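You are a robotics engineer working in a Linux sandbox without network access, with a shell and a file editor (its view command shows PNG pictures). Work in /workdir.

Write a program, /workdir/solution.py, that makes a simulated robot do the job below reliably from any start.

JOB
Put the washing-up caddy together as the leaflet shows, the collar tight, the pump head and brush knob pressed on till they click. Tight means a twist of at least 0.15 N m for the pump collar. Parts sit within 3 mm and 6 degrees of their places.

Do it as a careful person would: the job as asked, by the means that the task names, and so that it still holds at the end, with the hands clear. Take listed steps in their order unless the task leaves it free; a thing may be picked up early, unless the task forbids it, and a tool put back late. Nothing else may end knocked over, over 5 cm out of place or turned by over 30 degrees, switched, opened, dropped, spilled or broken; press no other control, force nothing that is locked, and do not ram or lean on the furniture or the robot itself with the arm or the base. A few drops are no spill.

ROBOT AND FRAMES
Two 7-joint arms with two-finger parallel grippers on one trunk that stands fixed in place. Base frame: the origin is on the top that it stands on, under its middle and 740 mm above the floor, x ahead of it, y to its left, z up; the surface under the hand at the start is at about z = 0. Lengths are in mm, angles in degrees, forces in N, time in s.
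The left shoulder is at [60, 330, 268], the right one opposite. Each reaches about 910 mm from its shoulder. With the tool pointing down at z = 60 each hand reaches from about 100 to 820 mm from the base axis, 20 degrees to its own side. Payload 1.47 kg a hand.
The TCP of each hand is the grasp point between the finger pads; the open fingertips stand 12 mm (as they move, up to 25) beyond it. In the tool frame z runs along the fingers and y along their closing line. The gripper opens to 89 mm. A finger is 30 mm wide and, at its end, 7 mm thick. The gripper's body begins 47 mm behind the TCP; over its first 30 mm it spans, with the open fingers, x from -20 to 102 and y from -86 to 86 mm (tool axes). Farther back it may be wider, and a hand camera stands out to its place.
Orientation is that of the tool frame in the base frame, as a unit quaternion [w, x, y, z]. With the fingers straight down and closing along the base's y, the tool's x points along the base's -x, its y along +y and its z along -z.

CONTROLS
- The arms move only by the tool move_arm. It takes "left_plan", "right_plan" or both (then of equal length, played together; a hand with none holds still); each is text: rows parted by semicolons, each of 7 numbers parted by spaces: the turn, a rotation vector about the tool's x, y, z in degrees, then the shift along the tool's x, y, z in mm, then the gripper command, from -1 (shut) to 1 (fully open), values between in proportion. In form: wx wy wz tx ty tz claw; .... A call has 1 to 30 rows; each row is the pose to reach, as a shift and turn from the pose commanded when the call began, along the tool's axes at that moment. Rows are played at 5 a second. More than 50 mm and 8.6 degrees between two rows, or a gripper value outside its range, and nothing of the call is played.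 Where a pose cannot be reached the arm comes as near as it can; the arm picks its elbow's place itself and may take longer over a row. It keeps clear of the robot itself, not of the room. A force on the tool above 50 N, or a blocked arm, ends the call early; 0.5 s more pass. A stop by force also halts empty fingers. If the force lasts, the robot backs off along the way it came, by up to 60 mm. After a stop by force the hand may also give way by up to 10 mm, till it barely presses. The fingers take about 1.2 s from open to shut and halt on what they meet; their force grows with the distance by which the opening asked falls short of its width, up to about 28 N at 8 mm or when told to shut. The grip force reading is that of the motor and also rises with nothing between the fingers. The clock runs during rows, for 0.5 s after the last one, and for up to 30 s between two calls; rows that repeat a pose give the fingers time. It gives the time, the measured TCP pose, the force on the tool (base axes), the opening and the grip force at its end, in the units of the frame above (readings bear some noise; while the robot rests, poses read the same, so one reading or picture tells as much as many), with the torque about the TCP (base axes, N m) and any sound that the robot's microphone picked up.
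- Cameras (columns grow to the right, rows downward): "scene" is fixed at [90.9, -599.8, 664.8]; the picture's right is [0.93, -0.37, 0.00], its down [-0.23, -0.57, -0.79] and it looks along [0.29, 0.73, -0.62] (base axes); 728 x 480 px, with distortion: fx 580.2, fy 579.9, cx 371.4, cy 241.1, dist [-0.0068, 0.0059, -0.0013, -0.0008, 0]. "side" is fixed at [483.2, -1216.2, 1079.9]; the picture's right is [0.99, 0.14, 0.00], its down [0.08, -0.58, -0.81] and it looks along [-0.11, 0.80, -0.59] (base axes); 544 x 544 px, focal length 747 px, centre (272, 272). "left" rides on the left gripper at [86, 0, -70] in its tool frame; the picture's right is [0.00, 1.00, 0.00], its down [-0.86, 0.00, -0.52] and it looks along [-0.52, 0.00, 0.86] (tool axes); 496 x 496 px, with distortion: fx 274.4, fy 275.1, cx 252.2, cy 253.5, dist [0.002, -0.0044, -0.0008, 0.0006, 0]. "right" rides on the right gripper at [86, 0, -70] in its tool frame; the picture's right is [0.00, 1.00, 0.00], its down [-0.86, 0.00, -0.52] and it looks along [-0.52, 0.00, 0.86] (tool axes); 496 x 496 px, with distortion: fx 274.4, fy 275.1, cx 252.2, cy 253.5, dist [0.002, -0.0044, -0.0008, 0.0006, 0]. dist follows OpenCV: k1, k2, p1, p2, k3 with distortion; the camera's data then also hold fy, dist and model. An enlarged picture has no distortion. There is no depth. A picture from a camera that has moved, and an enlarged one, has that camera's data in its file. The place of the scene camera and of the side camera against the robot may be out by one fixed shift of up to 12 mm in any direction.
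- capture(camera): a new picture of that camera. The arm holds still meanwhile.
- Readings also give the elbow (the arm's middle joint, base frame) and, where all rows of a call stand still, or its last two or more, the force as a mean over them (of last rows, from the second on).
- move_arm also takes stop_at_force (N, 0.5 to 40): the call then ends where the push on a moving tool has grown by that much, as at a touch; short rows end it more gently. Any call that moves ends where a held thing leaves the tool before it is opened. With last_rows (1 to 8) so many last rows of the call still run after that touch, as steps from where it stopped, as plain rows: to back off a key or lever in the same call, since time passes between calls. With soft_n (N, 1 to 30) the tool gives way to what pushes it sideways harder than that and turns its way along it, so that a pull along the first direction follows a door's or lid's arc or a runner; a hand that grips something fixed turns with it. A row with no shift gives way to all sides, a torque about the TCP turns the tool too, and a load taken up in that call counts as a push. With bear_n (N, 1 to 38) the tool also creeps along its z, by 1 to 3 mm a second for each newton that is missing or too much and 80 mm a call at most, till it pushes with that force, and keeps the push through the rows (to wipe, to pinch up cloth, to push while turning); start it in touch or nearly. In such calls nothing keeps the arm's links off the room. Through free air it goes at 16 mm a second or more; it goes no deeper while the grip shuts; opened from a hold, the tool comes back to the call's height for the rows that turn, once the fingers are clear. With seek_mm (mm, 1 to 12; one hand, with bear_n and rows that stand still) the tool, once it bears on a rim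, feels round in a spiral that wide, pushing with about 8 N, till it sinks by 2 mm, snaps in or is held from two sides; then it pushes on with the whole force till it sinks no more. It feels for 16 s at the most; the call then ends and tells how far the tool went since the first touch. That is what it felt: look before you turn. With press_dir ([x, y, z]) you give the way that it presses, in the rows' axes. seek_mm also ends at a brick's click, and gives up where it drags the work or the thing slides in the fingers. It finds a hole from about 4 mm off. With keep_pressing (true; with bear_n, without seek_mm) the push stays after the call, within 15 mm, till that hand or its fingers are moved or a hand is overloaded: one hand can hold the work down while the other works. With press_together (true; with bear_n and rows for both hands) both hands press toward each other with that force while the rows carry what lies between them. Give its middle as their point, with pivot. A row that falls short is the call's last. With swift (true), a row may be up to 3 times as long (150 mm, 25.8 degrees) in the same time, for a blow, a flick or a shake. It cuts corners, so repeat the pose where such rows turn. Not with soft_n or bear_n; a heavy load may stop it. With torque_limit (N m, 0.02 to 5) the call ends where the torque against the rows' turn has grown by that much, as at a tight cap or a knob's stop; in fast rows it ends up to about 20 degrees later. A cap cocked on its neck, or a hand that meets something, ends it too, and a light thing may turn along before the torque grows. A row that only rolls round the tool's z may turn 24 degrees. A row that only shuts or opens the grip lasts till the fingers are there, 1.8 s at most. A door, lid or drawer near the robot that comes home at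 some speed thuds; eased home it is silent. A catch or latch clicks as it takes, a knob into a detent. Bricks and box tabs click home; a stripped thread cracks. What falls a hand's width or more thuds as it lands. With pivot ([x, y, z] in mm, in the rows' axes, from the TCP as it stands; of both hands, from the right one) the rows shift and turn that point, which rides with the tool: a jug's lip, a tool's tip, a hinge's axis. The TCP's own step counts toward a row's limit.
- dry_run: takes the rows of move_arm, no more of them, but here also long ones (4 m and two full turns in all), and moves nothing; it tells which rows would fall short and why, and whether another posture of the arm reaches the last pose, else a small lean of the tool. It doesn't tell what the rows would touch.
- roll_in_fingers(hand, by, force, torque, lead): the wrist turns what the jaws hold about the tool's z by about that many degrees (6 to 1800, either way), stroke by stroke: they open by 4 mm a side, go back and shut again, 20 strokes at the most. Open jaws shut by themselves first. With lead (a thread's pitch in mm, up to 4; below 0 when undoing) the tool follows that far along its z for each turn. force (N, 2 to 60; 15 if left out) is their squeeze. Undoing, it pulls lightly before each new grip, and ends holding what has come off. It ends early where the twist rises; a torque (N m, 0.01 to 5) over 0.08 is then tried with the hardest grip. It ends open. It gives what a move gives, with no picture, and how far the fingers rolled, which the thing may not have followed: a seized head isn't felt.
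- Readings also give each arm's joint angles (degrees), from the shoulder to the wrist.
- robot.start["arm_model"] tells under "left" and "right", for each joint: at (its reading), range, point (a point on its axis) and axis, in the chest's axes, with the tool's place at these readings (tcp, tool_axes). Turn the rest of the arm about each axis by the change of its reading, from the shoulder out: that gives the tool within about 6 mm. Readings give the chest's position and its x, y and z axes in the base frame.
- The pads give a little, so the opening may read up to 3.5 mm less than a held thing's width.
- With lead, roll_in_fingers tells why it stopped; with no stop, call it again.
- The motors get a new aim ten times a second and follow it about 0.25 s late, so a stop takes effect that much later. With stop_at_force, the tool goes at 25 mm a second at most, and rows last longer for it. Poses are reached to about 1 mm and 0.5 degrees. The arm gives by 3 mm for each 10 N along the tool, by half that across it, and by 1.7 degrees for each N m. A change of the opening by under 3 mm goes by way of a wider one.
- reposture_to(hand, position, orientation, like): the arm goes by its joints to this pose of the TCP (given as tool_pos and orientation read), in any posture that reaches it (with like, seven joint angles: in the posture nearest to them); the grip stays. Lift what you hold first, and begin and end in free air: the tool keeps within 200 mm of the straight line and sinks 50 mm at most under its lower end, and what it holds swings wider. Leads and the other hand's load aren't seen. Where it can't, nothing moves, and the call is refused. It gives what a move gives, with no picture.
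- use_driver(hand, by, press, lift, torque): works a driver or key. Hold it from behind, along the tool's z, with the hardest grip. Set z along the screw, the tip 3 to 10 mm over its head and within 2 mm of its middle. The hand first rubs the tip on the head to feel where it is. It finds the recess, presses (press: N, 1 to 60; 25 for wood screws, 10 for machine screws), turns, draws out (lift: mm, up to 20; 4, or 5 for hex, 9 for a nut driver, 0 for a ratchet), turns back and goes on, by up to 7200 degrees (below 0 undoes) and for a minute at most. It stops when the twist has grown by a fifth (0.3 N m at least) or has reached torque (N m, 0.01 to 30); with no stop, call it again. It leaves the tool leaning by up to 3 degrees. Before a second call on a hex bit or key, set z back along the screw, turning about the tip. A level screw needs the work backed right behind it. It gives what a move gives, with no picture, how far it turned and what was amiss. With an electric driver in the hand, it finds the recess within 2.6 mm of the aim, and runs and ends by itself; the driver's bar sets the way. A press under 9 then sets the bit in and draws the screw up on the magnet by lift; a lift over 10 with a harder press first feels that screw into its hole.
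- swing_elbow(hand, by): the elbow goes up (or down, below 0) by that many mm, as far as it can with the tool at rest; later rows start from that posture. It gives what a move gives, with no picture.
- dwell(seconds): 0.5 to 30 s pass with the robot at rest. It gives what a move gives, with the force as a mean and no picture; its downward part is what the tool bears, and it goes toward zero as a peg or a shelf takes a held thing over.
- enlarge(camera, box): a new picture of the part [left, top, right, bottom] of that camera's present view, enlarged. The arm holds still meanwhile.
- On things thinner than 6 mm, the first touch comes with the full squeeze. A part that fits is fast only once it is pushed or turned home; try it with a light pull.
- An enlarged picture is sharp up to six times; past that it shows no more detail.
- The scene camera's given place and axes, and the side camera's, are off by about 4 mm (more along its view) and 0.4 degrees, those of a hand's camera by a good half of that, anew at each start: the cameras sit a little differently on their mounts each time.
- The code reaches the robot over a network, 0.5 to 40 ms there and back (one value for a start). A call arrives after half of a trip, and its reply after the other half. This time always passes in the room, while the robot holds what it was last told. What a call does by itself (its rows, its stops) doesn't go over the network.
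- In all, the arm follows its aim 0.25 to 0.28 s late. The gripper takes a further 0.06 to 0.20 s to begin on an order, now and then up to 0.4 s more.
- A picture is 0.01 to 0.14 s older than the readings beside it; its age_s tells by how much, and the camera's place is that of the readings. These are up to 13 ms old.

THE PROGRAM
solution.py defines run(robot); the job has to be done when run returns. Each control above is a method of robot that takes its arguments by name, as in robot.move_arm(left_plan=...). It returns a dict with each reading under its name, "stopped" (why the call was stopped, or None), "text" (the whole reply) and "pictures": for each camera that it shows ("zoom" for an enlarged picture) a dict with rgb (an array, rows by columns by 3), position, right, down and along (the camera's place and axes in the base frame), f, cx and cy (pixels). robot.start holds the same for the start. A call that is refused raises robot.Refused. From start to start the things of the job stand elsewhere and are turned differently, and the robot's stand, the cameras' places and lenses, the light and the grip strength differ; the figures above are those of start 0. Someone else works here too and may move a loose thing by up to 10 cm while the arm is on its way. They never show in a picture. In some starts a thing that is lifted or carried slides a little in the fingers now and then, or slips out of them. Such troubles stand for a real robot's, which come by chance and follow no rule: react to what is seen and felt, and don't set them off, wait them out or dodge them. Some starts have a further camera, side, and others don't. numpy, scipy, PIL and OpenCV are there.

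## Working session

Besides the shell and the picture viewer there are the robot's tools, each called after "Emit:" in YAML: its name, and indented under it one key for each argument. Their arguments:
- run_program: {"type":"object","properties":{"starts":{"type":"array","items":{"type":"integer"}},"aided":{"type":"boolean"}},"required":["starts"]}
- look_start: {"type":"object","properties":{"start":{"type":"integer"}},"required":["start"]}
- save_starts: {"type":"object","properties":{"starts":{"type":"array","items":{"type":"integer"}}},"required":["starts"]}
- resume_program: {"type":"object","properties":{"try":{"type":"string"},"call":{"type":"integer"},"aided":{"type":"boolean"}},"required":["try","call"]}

Start 0 reads:
time_s: 0.0
left_tool_pos: [515.1, 379.2, 271.7]
left_orientation: [0.0, 0.001, 1.0, 0.0]
left_force: [-0.4, 0.8, -0.1]
left_torque: [-0.01, -0.04, -0.04]
left_width: 88.9
left_finger_force: 0.0
left_joint angles: [67.2, 64.4, -112.6, 108.5, 58.0, 101.0, 130.2]
left_elbow: [204.1, 113.4, 411.1]
right_tool_pos: [385.8, -66.9, 358.5]
right_orientation: [0.0, 0.0, 1.0, 0.0]
right_force: [0.4, 0.6, -1.2]
right_torque: [0.04, -0.01, 0.02]
right_width: 88.8
right_finger_force: 0.1
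right_joint angles: [37.3, -11.3, 1.4, 107.6, 0.3, 83.7, -141.3]
right_elbow: [57.8, -329.6, 567.2]
chest position: [-0.2, -0.0, 268.0]
chest axes: [[1.0, 0.0, 0.0], [0.0, 1.0, 0.0], [0.0, 0.0, 1.0]]
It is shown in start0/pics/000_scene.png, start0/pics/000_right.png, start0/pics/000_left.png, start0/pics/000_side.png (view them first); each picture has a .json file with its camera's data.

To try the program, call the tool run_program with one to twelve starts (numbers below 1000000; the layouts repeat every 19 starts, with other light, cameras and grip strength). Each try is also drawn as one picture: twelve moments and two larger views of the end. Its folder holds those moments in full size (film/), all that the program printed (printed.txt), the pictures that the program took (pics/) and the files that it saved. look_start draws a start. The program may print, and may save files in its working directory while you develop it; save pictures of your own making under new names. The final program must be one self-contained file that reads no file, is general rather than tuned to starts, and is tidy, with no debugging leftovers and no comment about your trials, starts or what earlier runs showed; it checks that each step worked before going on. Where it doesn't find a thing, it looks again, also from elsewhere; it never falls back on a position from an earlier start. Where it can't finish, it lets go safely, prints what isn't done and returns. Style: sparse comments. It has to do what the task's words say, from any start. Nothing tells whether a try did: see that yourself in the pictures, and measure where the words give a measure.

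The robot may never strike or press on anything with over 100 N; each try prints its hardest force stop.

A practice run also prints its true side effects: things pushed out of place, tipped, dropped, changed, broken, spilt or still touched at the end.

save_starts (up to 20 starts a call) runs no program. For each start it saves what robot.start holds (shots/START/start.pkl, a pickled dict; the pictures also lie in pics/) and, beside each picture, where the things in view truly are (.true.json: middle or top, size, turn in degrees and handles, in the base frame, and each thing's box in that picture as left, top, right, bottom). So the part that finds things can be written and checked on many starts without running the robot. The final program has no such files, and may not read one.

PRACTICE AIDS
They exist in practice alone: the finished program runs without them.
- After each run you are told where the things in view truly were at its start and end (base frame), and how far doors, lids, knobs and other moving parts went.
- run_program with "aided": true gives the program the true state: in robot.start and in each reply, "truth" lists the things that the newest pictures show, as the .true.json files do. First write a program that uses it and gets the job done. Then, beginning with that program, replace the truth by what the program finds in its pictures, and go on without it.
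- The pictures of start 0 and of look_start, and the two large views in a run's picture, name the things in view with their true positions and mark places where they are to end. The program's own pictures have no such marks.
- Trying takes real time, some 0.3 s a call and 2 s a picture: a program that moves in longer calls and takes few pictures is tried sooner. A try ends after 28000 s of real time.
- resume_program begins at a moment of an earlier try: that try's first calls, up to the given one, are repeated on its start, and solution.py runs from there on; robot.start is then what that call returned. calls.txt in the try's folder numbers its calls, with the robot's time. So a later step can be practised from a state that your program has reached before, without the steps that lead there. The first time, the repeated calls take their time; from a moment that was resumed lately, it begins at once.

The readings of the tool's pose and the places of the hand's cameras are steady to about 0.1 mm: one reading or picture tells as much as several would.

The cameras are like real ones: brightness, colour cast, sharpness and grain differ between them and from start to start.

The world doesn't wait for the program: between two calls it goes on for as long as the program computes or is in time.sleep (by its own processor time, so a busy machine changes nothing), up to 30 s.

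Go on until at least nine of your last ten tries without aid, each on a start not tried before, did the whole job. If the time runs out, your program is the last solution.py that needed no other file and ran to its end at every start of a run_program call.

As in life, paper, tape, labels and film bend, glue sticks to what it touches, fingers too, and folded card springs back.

```bash
cd /workdir; ls -laR . | head -60; nproc; free -g; python3 -V; cat start0/pics/*.json
```

```text
.:
total 16
drwxr-xr-x  4 agent agent 4096 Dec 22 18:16 .
drwxr-xr-x 22 root  root  4096 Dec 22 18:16 ..
drwxr-xr-x  2 agent agent 4096 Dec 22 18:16 pics
drwxr-xr-x  3 agent agent 4096 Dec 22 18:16 start0

./pics:
total 8
drwxr-xr-x 2 agent agent 4096 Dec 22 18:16 .
drwxr-xr-x 4 agent agent 4096 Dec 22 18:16 ..

./start0:
total 12
drwxr-xr-x 3 agent agent 4096 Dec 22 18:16 .
drwxr-xr-x 4 agent agent 4096 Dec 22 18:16 ..
drwxr-xr-x 2 agent agent 4096 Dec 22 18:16 pics

./start0/pics:
total 1444
drwxr-xr-x 2 agent agent   4096 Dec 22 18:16 .
drwxr-xr-x 3 agent agent   4096 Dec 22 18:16 ..
-rw-r--r-- 1 agent agent    270 Jan  1  1970 000_left.json
-rw-r--r-- 1 agent agent 296039 Jan  1  1970 000_left.png
-rw-r--r-- 1 agent agent    269 Jan  1  1970 000_right.json
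-rw-r--r-- 1 agent agent 301358 Jan  1  1970 000_right.png
-rw-r--r-- 1 agent agent    274 Jan  1  1970 000_scene.json
-rw-r--r-- 1 agent agent 431515 Jan  1  1970 000_scene.png
-rw-r--r-- 1 agent agent    197 Jan  1  1970 000_side.json
-rw-r--r-- 1 agent agent 415737 Jan  1  1970 000_side.png
2
               total        used        free      shared  buff/cache   available
Mem:               3           0           3           0           0           3
Swap:              0           0           0
Python 3.13.15
{"position": [429.9, 379.0, 342.5], "right": [0.0029, 1.0, 0.0017], "down": [0.8563, -0.0034, 0.5165], "along": [0.5165, -0.0001, -0.8563], "f": 274.4, "cx": 252.2, "cy": 253.5, "fy": 275.1, "dist": [0.002, -0.0044, -0.0008, 0.0006, 0], "model": "radial", "age_s": 0.03}{"position": [299.3, -66.7, 428.6], "right": [0.0023, 1.0, 0.0016], "down": [0.8559, -0.0028, 0.5171], "along": [0.5171, 0.0001, -0.8559], "f": 274.4, "cx": 252.2, "cy": 253.5, "fy": 275.1, "dist": [0.002, -0.0044, -0.0008, 0.0006, 0], "model": "radial", "age_s": 0.04}{"position": [90.9, -599.8, 664.8], "right": [0.9282, -0.372, 0.0], "down": [-0.2302, -0.5745, -0.7854], "along": [0.2922, 0.7291, -0.6189], "f": 580.2, "cx": 371.4, "cy": 241.1, "fy": 579.9, "dist": [-0.0068, 0.0059, -0.0013, -0.0008, 0], "model": "radial", "age_s": 0.118}{"position": [483.2, -1216.2, 1079.9], "right": [0.9903, 0.1391, 0.0], "down": [0.0818, -0.5828, -0.8085], "along": [-0.1124, 0.8006, -0.5885], "f": 747.3, "cx": 272.0, "cy": 272.0, "age_s": 0.118}
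```

View /workdir/start0/pics/000_scene.png

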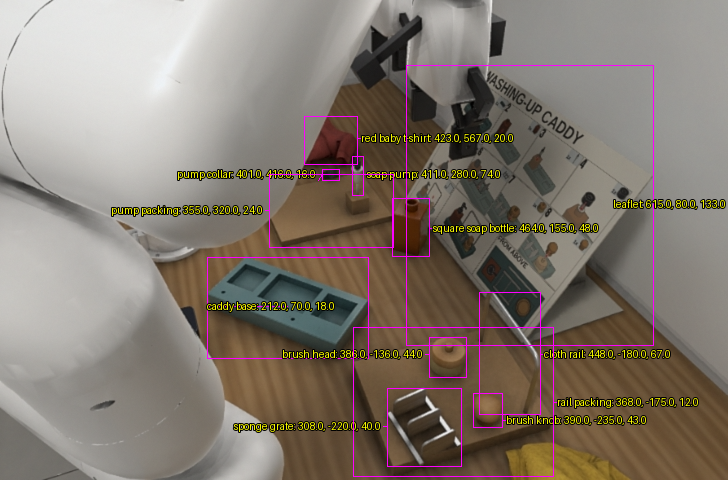

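View /workdir/start0/pics/000_right.png

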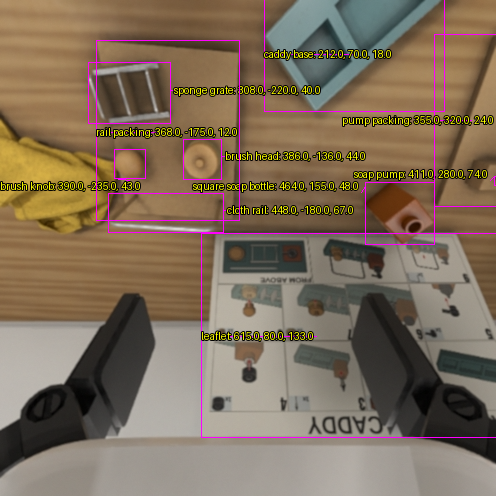

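View /workdir/start0/pics/000_left.png

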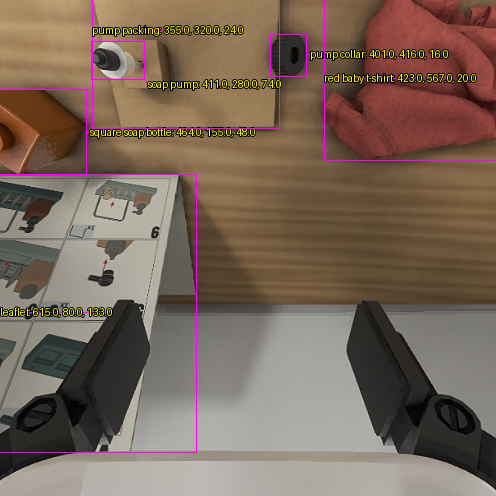

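View /workdir/start0/pics/000_side.png

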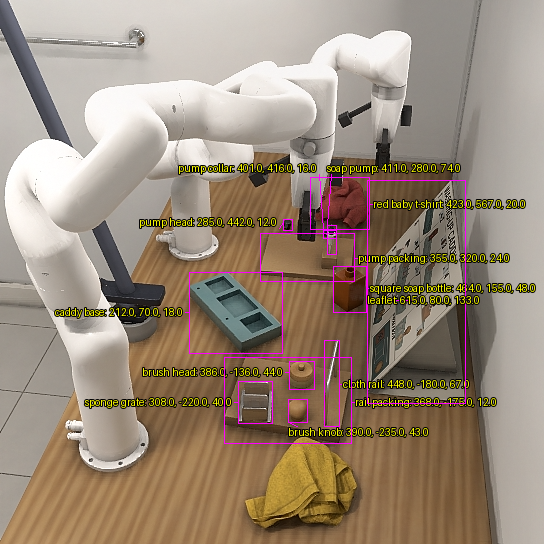

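Emit:
save_starts:
  starts: [0,1,2,3,4,5,6,7,8,9,10,11,12,13,14,15,16,17,18]

```text
shots/0: start.pkl, pics/000_scene.true.json, pics/000_right.true.json, pics/000_left.true.json, pics/000_side.true.json
shots/1: start.pkl, pics/000_scene.true.json, pics/000_right.true.json, pics/000_left.true.json, pics/000_side.true.json
shots/2: start.pkl, pics/000_scene.true.json, pics/000_right.true.json, pics/000_left.true.json, pics/000_side.true.json
shots/3: start.pkl, pics/000_scene.true.json, pics/000_right.true.json, pics/000_left.true.json, pics/000_side.true.json
shots/4: start.pkl, pics/000_scene.true.json, pics/000_right.true.json, pics/000_left.true.json, pics/000_side.true.json
shots/5: start.pkl, pics/000_scene.true.json, pics/000_right.true.json, pics/000_left.true.json, pics/000_side.true.json
shots/6: start.pkl, pics/000_scene.true.json, pics/000_right.true.json, pics/000_left.true.json, pics/000_side.true.json
shots/7: start.pkl, pics/000_scene.true.json, pics/000_right.true.json, pics/000_left.true.json, pics/000_side.true.json
shots/8: start.pkl, pics/000_scene.true.json, pics/000_right.true.json, pics/000_left.true.json, pics/000_side.true.json
shots/9: start.pkl, pics/000_scene.true.json, pics/000_right.true.json, pics/000_left.true.json, pics/000_side.true.json
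shots/10: start.pkl, pics/000_scene.true.json, pics/000_right.true.json, pics/000_left.true.json, pics/000_side.true.json
shots/11: start.pkl, pics/000_scene.true.json, pics/000_right.true.json, pics/000_left.true.json, pics/000_side.true.json
shots/12: start.pkl, pics/000_scene.true.json, pics/000_right.true.json, pics/000_left.true.json, pics/000_side.true.json
shots/13: start.pkl, pics/000_scene.true.json, pics/000_right.true.json, pics/000_left.true.json, pics/000_side.true.json
shots/14: start.pkl, pics/000_scene.true.json, pics/000_right.true.json, pics/000_left.true.json, pics/000_side.true.json
shots/15: start.pkl, pics/000_scene.true.json, pics/000_right.true.json, pics/000_left.true.json, pics/000_side.true.json
shots/16: start.pkl, pics/000_scene.true.json, pics/000_right.true.json, pics/000_left.true.json, pics/000_side.true.json
shots/17: start.pkl, pics/000_scene.true.json, pics/000_right.true.json, pics/000_left.true.json, pics/000_side.true.json
shots/18: start.pkl, pics/000_scene.true.json, pics/000_right.true.json, pics/000_left.true.json, pics/000_side.true.json
```

```bash
cd /workdir; cat > solution.py <<'E'
import numpy as np
from PIL import Image
def run(robot):
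    print(robot.start.keys())
    print(robot.start['text'])
    print(robot.start['arm_model'])
    print(robot.start.get('truth'))
    for i,b in enumerate([[410,60,660,350],[440,80,560,200],[520,120,660,260],[410,160,530,280],[450,220,590,350]]):
        r=robot.enlarge(camera='scene',box=b)
        print(r['text'])
    r=robot.enlarge(camera='right',box=[200,220,496,450])
    print(r['text'], r['pictures']['zoom']['rgb'].shape)
E
```

```text
(no output)
```

Emit:
run_program:
  starts: [0]
  aided: true

```text
start 0: the program ran to its end; ended at 0 s after 6 calls; force stops 0; side effects: none; picture: runs/002_start0/film.png
truly, at the start (base frame, mm): caddy base middle [212.0, 70.0, 18.0], turned 131.0 degrees; square soap bottle middle [464.0, 155.0, 48.0], turned 136.0 degrees; soap pump middle [411.0, 280.0, 74.0], turned -90.0 degrees; sponge grate middle [308.0, -220.0, 40.0], turned -84.0 degrees; brush head middle [386.0, -136.0, 44.0], turned -94.0 degrees; cloth rail middle [448.0, -180.0, 67.0], turned -4.0 degrees; pump collar middle [401.0, 416.0, 16.0], turned 165.0 degrees; pump head middle [285.0, 442.0, 12.0], turned -94.0 degrees; brush knob middle [390.0, -235.0, 43.0], turned 160.0 degrees; pump packing middle [355.0, 320.0, 24.0], turned -90.0 degrees; red baby t-shirt middle [423.0, 567.0, 20.0], its own corners (two of the hem, then the upper outer ends) [[379.0, 588.0, 1.0], [411.0, 584.0, 2.0], [361.0, 597.0, 3.0], [454.0, 513.0, 1.0]], the middle of its top edge [431.0, 636.0, 2.0], 28% lying open; rail packing middle [368.0, -175.0, 12.0], turned -94.0 degrees; leaflet middle [615.0, 80.0, 133.0], turned -90.0 degrees
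truly, at the end (base frame, mm): caddy base middle [212.0, 70.0, 18.0], turned 131.0 degrees; square soap bottle middle [464.0, 155.0, 48.0], turned 136.0 degrees; soap pump middle [411.0, 280.0, 74.0], turned -90.0 degrees; sponge grate middle [308.0, -220.0, 40.0], turned -84.0 degrees; brush head middle [386.0, -136.0, 44.0], turned -94.0 degrees; cloth rail middle [448.0, -180.0, 67.0], turned -4.0 degrees; pump collar middle [401.0, 416.0, 16.0], turned 165.0 degrees; pump head middle [285.0, 442.0, 12.0], turned -94.0 degrees; brush knob middle [390.0, -235.0, 43.0], turned 160.0 degrees; pump packing middle [355.0, 320.0, 24.0], turned -90.0 degrees; red baby t-shirt middle [423.0, 567.0, 20.0], its own corners (two of the hem, then the upper outer ends) [[379.0, 588.0, 1.0], [411.0, 584.0, 2.0], [361.0, 597.0, 3.0], [454.0, 513.0, 1.0]], the middle of its top edge [431.0, 636.0, 2.0], 28% lying open; rail packing middle [368.0, -175.0, 12.0], turned -94.0 degrees; leaflet middle [615.0, 80.0, 133.0], turned -90.0 degrees
809, -0.0002], [0.0006, 0.0002, -1.0]], 'slides': [False, False, False, False, False, False, False], 'tcp': [386.0, -66.9, 90.5], 'tool_axes': [[-1.0, 0.0008, -0.0006], [0.0008, 1.0, 0.0002], [0.0006, 0.0002, -1.0]]}}
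[{'name': 'caddy base', 'centre': [212.0, 70.0, 18.0], 'size': [235.0, 104.0, 35.0], 'yaw': 131.0, 'tilt': 0, 'foot_top_z': [0.0, 35.0]}, {'name': 'square soap bottle', 'centre': [464.0, 155.0, 48.0], 'size': [52.0, 52.0, 96.0], 'yaw': 136.0, 'tilt': 0, 'foot_top_z': [0.0, 96.0]}, {'name': 'soap pump', 'centre': [411.0, 280.0, 74.0], 'size': [22.0, 22.0, 112.0], 'yaw': -90.0, 'tilt': 1, 'foot_top_z': [18.0, 130.0]}, {'name': 'sponge grate', 'centre': [308.0, -220.0, 40.0], 'size': [82.0, 60.0, 32.0], 'yaw': -84.0, 'tilt': 0, 'foot_top_z': [24.0, 56.0]}, {'name': 'brush head', 'centre': [386.0, -136.0, 44.0], 'size': [50.0, 50.0, 40.0], 'yaw': -94.0, 'tilt': 0, 'foot_top_z': [24.0, 64.0]}, {'name': 'cloth rail', 'centre': [448.0, -180.0, 67.0], 'size': [6.0, 138.0, 126.0], 'yaw': -4.0, 'tilt': 0, 'foot_top_z': [4.0, 130.0]}, {'name': 'pump collar', 'centre': [401.0, 416.0, 16.0], 'size': [32.0, 32.0, 17.0], 'yaw': 165.0, 'tilt': 38, 'foot_top_z': [-3.0, 36.0]}, {'name': 'pump head', 'centre': [285.0, 442.0, 12.0], 'size': [41.0, 22.0, 23.0], 'yaw': -94.0, 'tilt': 0, 'foot_top_z': [0.0, 23.0]}, {'name': 'brush knob', 'centre': [390.0, -235.0, 43.0], 'size': [36.0, 36.0, 37.0], 'yaw': 160.0, 'tilt': 0, 'foot_top_z': [24.0, 61.0]}, {'name': 'pump packing', 'centre': [355.0, 320.0, 24.0], 'size': [170.0, 220.0, 48.0], 'yaw': -90.0, 'tilt': 0, 'foot_top_z': [0.0, 48.0]}, {'name': 'red baby t-shirt', 'centre': [423.0, 567.0, 20.0], 'corners': [[335.0, 520.0, 2.0], [448.0, 457.0, 22.0], [463.0, 676.0, 11.0], [406.0, 687.0, 21.0]], 'top_z': 55.0, 'own_corners': [[379.0, 588.0, 1.0], [411.0, 584.0, 2.0], [361.0, 597.0, 3.0], [454.0, 513.0, 1.0]], 'lies_open': 0.28, 'neck': [431.0, 636.0, 2.0]}, {'name': 'rail packing', 'centre': [368.0, -175.0, 12.0], 'size': [170.0, 220.0, 24.0],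 'yaw': -94.0, 'tilt': 0, 'foot_top_z': [0.0, 24.0]}, {'name': 'leaflet', 'centre': [615.0, 80.0, 133.0], 'size': [420.0, 193.0, 265.0], 'yaw': -90.0, 'tilt': 0, 'foot_top_z': [0.0, 265.0]}]
1.65 times; it has an f, cx and cy of its own
3.99 times; it has an f, cx and cy of its own
3.41 times; it has an f, cx and cy of its own
3.99 times; it has an f, cx and cy of its own
3.67 times; it has an f, cx and cy of its own
1.67 times; it has an f, cx and cy of its own (496, 496, 3)
```

```bash
cd /workdir; ls -R runs shots/0 | head -80; cat runs/002_start0/printed.txt | head -40; cat runs/002_start0/calls.txt; cat shots/0/pics/000_side.true.json
```

```text
runs:
002_start0

runs/002_start0:
calls.txt
film
film.png
pics
printed.txt
solution.py

runs/002_start0/film:
00_0s.png
01_0s.png
02_0s.png
03_0s.png
04_0s.png
05_0s.png
06_0s.png
07_0s.png
08_0s.png
09_0s.png
10_0s.png
11_0s.png

runs/002_start0/pics:
000_left.json
000_left.png
000_right.json
000_right.png
000_scene.json
000_scene.png
000_side.json
000_side.png
001_zoom.json
001_zoom.png
002_zoom.json
002_zoom.png
003_zoom.json
003_zoom.png
004_zoom.json
004_zoom.png
005_zoom.json
005_zoom.png
006_zoom.json
006_zoom.png

shots/0:
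pics
start.pkl

shots/0/pics:
000_left.json
000_left.png
000_left.true.json
000_right.json
000_right.png
000_right.true.json
000_scene.json
000_scene.png
000_scene.true.json
000_side.json
000_side.png
000_side.true.json
dict_keys(['stopped', 'text', 'time_s', 'left_tool_pos', 'left_orientation', 'left_force', 'left_torque', 'left_width', 'left_finger_force', 'left_joint angles', 'left_elbow', 'right_tool_pos', 'right_orientation', 'right_force', 'right_torque', 'right_width', 'right_finger_force', 'right_joint angles', 'right_elbow', 'chest position', 'chest axes', 'truth', 'pictures', 'arm_model'])
time_s: 0.0
left_tool_pos: [515.1, 379.2, 271.7]
left_orientation: [0.0, 0.001, 1.0, 0.0]
left_force: [-0.4, 0.8, -0.1]
left_torque: [-0.01, -0.04, -0.04]
left_width: 88.9
left_finger_force: 0.0
left_joint angles: [67.2, 64.4, -112.6, 108.5, 58.0, 101.0, 130.2]
left_elbow: [204.1, 113.4, 411.1]
right_tool_pos: [385.8, -66.9, 358.5]
right_orientation: [0.0, 0.0, 1.0, 0.0]
right_force: [0.4, 0.6, -1.2]
right_torque: [0.04, -0.01, 0.02]
right_width: 88.8
right_finger_force: 0.1
right_joint angles: [37.3, -11.3, 1.4, 107.6, 0.3, 83.7, -141.3]
right_elbow: [57.8, -329.6, 567.2]
chest position: [-0.2, -0.0, 268.0]
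chest axes: [[1.0, 0.0, 0.0], [0.0, 1.0, 0.0], [0.0, 0.0, 1.0]]
{'left': {'at': [67.19, 64.38, -112.6, 108.5, 57.99, 101.03, 130.24], 'range': [[-175.0, 175.0], [-116.0, 118.0], [-175.0, 175.0], [-3.0, 181.0], [-175.0, 175.0], [-95.0, 178.0], [-175.0, 175.0]], 'point': [[60.0, 330.0, 0.0], [60.0, 330.0, 0.0], [162.4, 86.5, 126.7], [203.7, 113.3, 144.9], [466.3, 321.1, 250.8], [466.3, 321.1, 250.8], [515.4, 379.1, 153.8]], 'axis': [[0.0, 0.0, -1.0], [0.9218, 0.3877, 0.0], [-0.3496, 0.8312, -0.4324], [-0.509, 0.219, 0.8325], [-0.635, -0.7484, -0.1914], [-0.7625, 0.647, 0.0003], [0.0001, -0.0002, 1.0]], 'slides': [False, False, False, False, False, False, False], 'tcp': [515.4, 379.1, 4.0], 'tool_axes': [[-1.0, 0.0013, 0.0001], [0.0013, 1.0, 0.0002], [-0.0001, 0.0002, -1.0]]}, 'right': {'at': [37.27, -11.34, 1.45, 107.62, 0.28, 83.69, -141.3], 'range': [[-175.0, 175.0], [-116.0, 118.0], [-175.0, 175.0], [-3.0, 181.0], [-175.0, 175.0], [-95.0, 178.0], [-175.0, 175.0]], 'point': [[60.0, -330.0, 0.0], [60.0, -330.0, 0.0], [14.1, -364.9, 287.3], [54.3, -332.7, 297.6], [326.5, -114.4, 337.2], [326.5, -114.4, 337.2], [385.9, -66.9, 240.3]], 'axis': [[0.0, 0.0, 1.0], [-0.6055, 0.7958, 0.0], [-0.1565, -0.1191, 0.9805], [-0.625, 0.7806, -0.005], [0.7762, 0.6209, -0.1094], [-0.6246, 0.7809, -0.0002], [0.0006, 0.0002, -1.0]], 'slides': [False, False, False, False, False, False, False], 'tcp': [386.0, -66.9, 90.5], 'tool_axes': [[-1.0, 0.0008, -0.0006], [0.0008, 1.0, 0.0002], [0.0006, 0.0002, -1.0]]}}
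[{'name': 'caddy base', 'centre': [212.0, 70.0, 18.0], 'size': [235.0, 104.0, 35.0], 'yaw': 131.0, 'tilt': 0, 'foot_top_z': [0.0, 35.0]}, {'name': 'square soap bottle', 'centre': [464.0, 155.0, 48.0], 'size': [52.0, 52.0, 96.0], 'yaw': 136.0, 'tilt': 0, 'foot_top_z': [0.0, 96.0]}, {'name': 'soap pump', 'centre': [411.0, 280.0, 74.0], 'size': [22.0, 22.0, 112.0], 'yaw': -90.0, 'tilt': 1, 'foot_top_z': [18.0, 130.0]}, {'name': 'sponge grate', 'centre': [308.0, -220.0, 40.0], 'size': [82.0, 60.0, 32.0], 'yaw': -84.0, 'tilt': 0, 'foot_top_z': [24.0, 56.0]}, {'name': 'brush head', 'centre': [386.0, -136.0, 44.0], 'size': [50.0, 50.0, 40.0], 'yaw': -94.0, 'tilt': 0, 'foot_top_z': [24.0, 64.0]}, {'name': 'cloth rail', 'centre': [448.0, -180.0, 67.0], 'size': [6.0, 138.0, 126.0], 'yaw': -4.0, 'tilt': 0, 'foot_top_z': [4.0, 130.0]}, {'name': 'pump collar', 'centre': [401.0, 416.0, 16.0], 'size': [32.0, 32.0, 17.0], 'yaw': 165.0, 'tilt': 38, 'foot_top_z': [-3.0, 36.0]}, {'name': 'pump head', 'centre': [285.0, 442.0, 12.0], 'size': [41.0, 22.0, 23.0], 'yaw': -94.0, 'tilt': 0, 'foot_top_z': [0.0, 23.0]}, {'name': 'brush knob', 'centre': [390.0, -235.0, 43.0], 'size': [36.0, 36.0, 37.0], 'yaw': 160.0, 'tilt': 0, 'foot_top_z': [24.0, 61.0]}, {'name': 'pump packing', 'centre': [355.0, 320.0, 24.0], 'size': [170.0, 220.0, 48.0], 'yaw': -90.0, 'tilt': 0, 'foot_top_z': [0.0, 48.0]}, {'name': 'red baby t-shirt', 'centre': [423.0, 567.0, 20.0], 'corners': [[335.0, 520.0, 2.0], [448.0, 457.0, 22.0], [463.0, 676.0, 11.0], [406.0, 687.0, 21.0]], 'top_z': 55.0, 'own_corners': [[379.0, 588.0, 1.0], [411.0, 584.0, 2.0], [361.0, 597.0, 3.0], [454.0, 513.0, 1.0]], 'lies_open': 0.28, 'neck': [431.0, 636.0, 2.0]}, {'name': 'rail packing', 'centre': [368.0, -175.0, 12.0], 'size': [170.0, 220.0, 24.0],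 'yaw': -94.0, 'tilt': 0, 'foot_top_z': [0.0, 24.0]}, {'name': 'leaflet', 'centre': [615.0, 80.0, 133.0], 'size': [420.0, 193.0, 265.0], 'yaw': -90.0, 'tilt': 0, 'foot_top_z': [0.0, 265.0]}]
1.65 times; it has an f, cx and cy of its own
3.99 times; it has an f, cx and cy of its own
3.41 times; it has an f, cx and cy of its own
3.99 times; it has an f, cx and cy of its own
3.67 times; it has an f, cx and cy of its own
1.67 times; it has an f, cx and cy of its own (496, 496, 3)
1 0.1 s enlarge
2 0.1 s enlarge
3 0.1 s enlarge
4 0.1 s enlarge
5 0.1 s enlarge
6 0.2 s enlarge
{"time_s": 0.0, "things": [{"name": "caddy base", "centre": [212.0, 70.0, 18.0], "size": [235.0, 104.0, 35.0], "yaw": 131.0, "tilt": 0, "foot_top_z": [0.0, 35.0], "box": [189, 272, 282, 353]}, {"name": "square soap bottle", "centre": [464.0, 155.0, 48.0], "size": [52.0, 52.0, 96.0], "yaw": 136.0, "tilt": 0, "foot_top_z": [0.0, 96.0], "box": [333, 266, 366, 312]}, {"name": "soap pump", "centre": [411.0, 280.0, 74.0], "size": [22.0, 22.0, 112.0], "yaw": -90.0, "tilt": 1, "foot_top_z": [18.0, 130.0], "box": [327, 225, 336, 254]}, {"name": "sponge grate", "centre": [308.0, -220.0, 40.0], "size": [82.0, 60.0, 32.0], "yaw": -84.0, "tilt": 0, "foot_top_z": [24.0, 56.0], "box": [238, 381, 272, 423]}, {"name": "brush head", "centre": [386.0, -136.0, 44.0], "size": [50.0, 50.0, 40.0], "yaw": -94.0, "tilt": 0, "foot_top_z": [24.0, 64.0], "box": [289, 361, 314, 389]}, {"name": "cloth rail", "centre": [448.0, -180.0, 67.0], "size": [6.0, 138.0, 126.0], "yaw": -4.0, "tilt": 0, "foot_top_z": [4.0, 130.0], "box": [324, 340, 339, 426]}, {"name": "pump collar", "centre": [401.0, 416.0, 16.0], "size": [32.0, 32.0, 17.0], "yaw": 165.0, "tilt": 38, "foot_top_z": [-3.0, 36.0], "box": [323, 230, 336, 238]}, {"name": "pump head",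 "centre": [285.0, 442.0, 12.0], "size": [41.0, 22.0, 23.0], "yaw": -94.0, "tilt": 0, "foot_top_z": [0.0, 23.0], "box": [283, 219, 292, 230]}, {"name": "brush knob", "centre": [390.0, -235.0, 43.0], "size": [36.0, 36.0, 37.0], "yaw": 160.0, "tilt": 0, "foot_top_z": [24.0, 61.0], "box": [288, 399, 307, 422]}, {"name": "pump packing", "centre": [355.0, 320.0, 24.0], "size": [170.0, 220.0, 48.0], "yaw": -90.0, "tilt": 0, "foot_top_z": [0.0, 48.0], "box": [260, 233, 354, 281]}, {"name": "red baby t-shirt", "centre": [423.0, 567.0, 20.0], "corners": [[335.0, 520.0, 2.0], [448.0, 457.0, 22.0], [463.0, 676.0, 11.0], [406.0, 687.0, 21.0]], "top_z": 55.0, "own_corners": [[379.0, 588.0, 1.0], [411.0, 584.0, 2.0], [361.0, 597.0, 3.0], [454.0, 513.0, 1.0]], "lies_open": 0.28, "neck": [431.0, 636.0, 2.0], "box": [310, 177, 369, 229]}, {"name": "rail packing", "centre": [368.0, -175.0, 12.0], "size": [170.0, 220.0, 24.0], "yaw": -94.0, "tilt": 0, "foot_top_z": [0.0, 24.0], "box": [224, 357, 351, 443]}, {"name": "leaflet", "centre": [615.0, 80.0, 133.0], "size": [420.0, 193.0, 265.0], "yaw": -90.0, "tilt": 0, "foot_top_z": [0.0, 265.0], "box": [367, 180, 465, 403]}]}
```

```bash
cd /workdir; cat > mont.py <<'E'
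import sys
from PIL import Image, ImageDraw
def mont(files,out,cols=3,size=None,label=True):
    ims=[Image.open(f).convert('RGB') if isinstance(f,str) else Image.fromarray(f) for f in files]
    if size: ims=[i.resize((size,int(i.height*size/i.width)),Image.LANCZOS) for i in ims]
    w=max(i.width for i in ims);h=max(i.height for i in ims)
    rows=(len(ims)+cols-1)//cols
    M=Image.new('RGB',(w*cols,h*rows))
    for k,i in enumerate(ims):
        if label and isinstance(files[k],str):
            ImageDraw.Draw(i).text((3,3),files[k][-36:],fill=(255,255,0))
        M.paste(i,(w*(k%cols),h*(k//cols)))
    M.save(out)
if __name__=='__main__':
    mont(sys.argv[4:],sys.argv[1],int(sys.argv[2]),int(sys.argv[3]))
E
mkdir -p v; python3 mont.py v/a.png 3 0 runs/002_start0/pics/00[1-6]_zoom.png
python3 - <<'E'
import pickle
for s in range(19):
    d=pickle.load(open(f'/workdir/shots/{s}/start.pkl','rb'))
    import json,glob
    T={}
    for f in glob.glob(f'/workdir/shots/{s}/pics/*.true.json'):
        for t in json.load(open(f))['things']: T[t['name']]=t
    print(s,list(d['pictures']),d['left_tool_pos'],d['right_tool_pos'],d['chest position'],d['pictures']['scene']['position'])
    for n,t in T.items():
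        print('    ',n,t.get('centre'),t.get('size'),t.get('yaw'),t.get('tilt'))
    if s>2: break
E
```

```text
0 ['scene', 'right', 'left', 'side'] [515.1, 379.2, 271.7] [385.8, -66.9, 358.5] [-0.2, -0.0, 268.0] [  90.9 -599.8  664.8]
     caddy base [212.0, 70.0, 18.0] [235.0, 104.0, 35.0] 131.0 0
     square soap bottle [464.0, 155.0, 48.0] [52.0, 52.0, 96.0] 136.0 0
     soap pump [411.0, 280.0, 74.0] [22.0, 22.0, 112.0] -90.0 1
     sponge grate [308.0, -220.0, 40.0] [82.0, 60.0, 32.0] -84.0 0
     brush head [386.0, -136.0, 44.0] [50.0, 50.0, 40.0] -94.0 0
     cloth rail [448.0, -180.0, 67.0] [6.0, 138.0, 126.0] -4.0 0
     pump collar [401.0, 416.0, 16.0] [32.0, 32.0, 17.0] 165.0 38
     pump head [285.0, 442.0, 12.0] [41.0, 22.0, 23.0] -94.0 0
     brush knob [390.0, -235.0, 43.0] [36.0, 36.0, 37.0] 160.0 0
     pump packing [355.0, 320.0, 24.0] [170.0, 220.0, 48.0] -90.0 0
     red baby t-shirt [423.0, 567.0, 20.0] None None None
     rail packing [368.0, -175.0, 12.0] [170.0, 220.0, 24.0] -94.0 0
     leaflet [615.0, 80.0, 133.0] [420.0, 193.0, 265.0] -90.0 0
1 ['scene', 'right', 'left', 'side'] [378.1, 102.3, 353.8] [399.7, -233.4, 284.0] [0.1, 0.1, 267.9] [107.5 722.  604.3]
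     caddy base [217.0, -26.0, 18.0] [235.0, 104.0, 35.0] -170.0 0
     square soap bottle [338.0, 326.0, 62.0] [52.0, 52.0, 96.0] -179.0 0
     soap pump [360.0, 230.0, 74.0] [22.0, 22.0, 112.0] -90.0 0
     sponge grate [236.0, -219.0, 40.0] [82.0, 60.0, 32.0] -86.0 0
     brush head [313.0, -174.0, 44.0] [50.0, 50.0, 40.0] -86.0 0
     cloth rail [381.0, -209.0, 67.0] [6.0, 138.0, 126.0] 4.0 0
     pump collar [253.0, 193.0, 23.0] [32.0, 32.0, 17.0] 91.0 0
     pump head [307.0, 268.0, 26.0] [41.0, 22.0, 23.0] 172.0 0
     brush knob [319.0, -253.0, 43.0] [36.0, 36.0, 37.0] -86.0 0
     rail packing [301.0, -214.0, 12.0] [170.0, 220.0, 24.0] -86.0 0
     leaflet [548.0, 72.0, 133.0] [420.0, 193.0, 265.0] -94.0 0
     yellow baby t-shirt [373.0, -429.0, 23.0] None None None
     pump packing [305.0, 270.0, 24.0] [170.0, 220.0, 48.0] -90.0 0
2 ['scene', 'right', 'left', 'side'] [373.7, 117.2, 337.4] [439.2, -146.2, 266.4] [0.0, -0.0, 268.0] [-91.1  -4.4 776.2]
     caddy base [330.0, -13.0, 18.0] [235.0, 104.0, 35.0] -87.0 0
     square soap bottle [152.0, 173.0, 48.0] [52.0, 52.0, 96.0] 6.0 0
     soap pump [369.0, 189.0, 74.0] [22.0, 22.0, 112.0] -93.0 1
     sponge grate [257.0, -281.0, 40.0] [82.0, 60.0, 32.0] 21.0 0
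     brush head [354.0, -205.0, 44.0] [50.0, 50.0, 40.0] 54.0 0
     cloth rail [408.0, -260.0, 67.0] [6.0, 138.0, 126.0] 2.0 0
     pump collar [308.0, 365.0, 9.0] [32.0, 32.0, 17.0] -15.0 180
     pump head [217.0, -72.0, 12.0] [41.0, 22.0, 23.0] 134.0 0
     brush knob [345.0, -302.0, 43.0] [36.0, 36.0, 37.0] -88.0 0
     leaflet [558.0, 56.0, 133.0] [420.0, 193.0, 265.0] -87.0 0
     rail packing [328.0, -263.0, 12.0] [170.0, 220.0, 24.0] -88.0 0
     pump packing [316.0, 232.0, 24.0] [170.0, 220.0, 48.0] -93.0 0
     yellow baby t-shirt [373.0, -480.0, 23.0] None None None
3 ['scene', 'right', 'left', 'side'] [364.5, 143.0, 327.3] [427.8, -176.5, 292.4] [-0.1, 0.1, 268.1] [523.6 629.7 608.6]
     caddy base [258.0, 7.0, 18.0] [235.0, 104.0, 35.0] -9.0 0
     square soap bottle [351.0, 273.0, 62.0] [52.0, 52.0, 96.0] 72.0 0
     soap pump [422.0, 199.0, 74.0] [22.0, 22.0, 112.0] -81.0 1
     sponge grate [297.0, -274.0, 40.0] [82.0, 60.0, 32.0] -91.0 0
     brush head [377.0, -236.0, 44.0] [50.0, 50.0, 40.0] -91.0 0
     cloth rail [441.0, -278.0, 67.0] [6.0, 138.0, 126.0] -1.0 0
     pump collar [270.0, 245.0, 23.0] [32.0, 32.0, 17.0] 174.0 0
     pump head [488.0, 12.0, 12.0] [41.0, 22.0, 23.0] 81.0 0
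     brush knob [375.0, -337.0, 43.0] [36.0, 36.0, 37.0] 138.0 0
     rail packing [361.0, -276.0, 12.0] [170.0, 220.0, 24.0] -91.0 0
     leaflet [615.0, -20.0, 133.0] [420.0, 193.0, 265.0] -90.0 0
     pump packing [360.0, 230.0, 24.0] [170.0, 220.0, 48.0] -81.0 0
     yellow baby t-shirt [423.0, -479.0, 23.0] None None None
```

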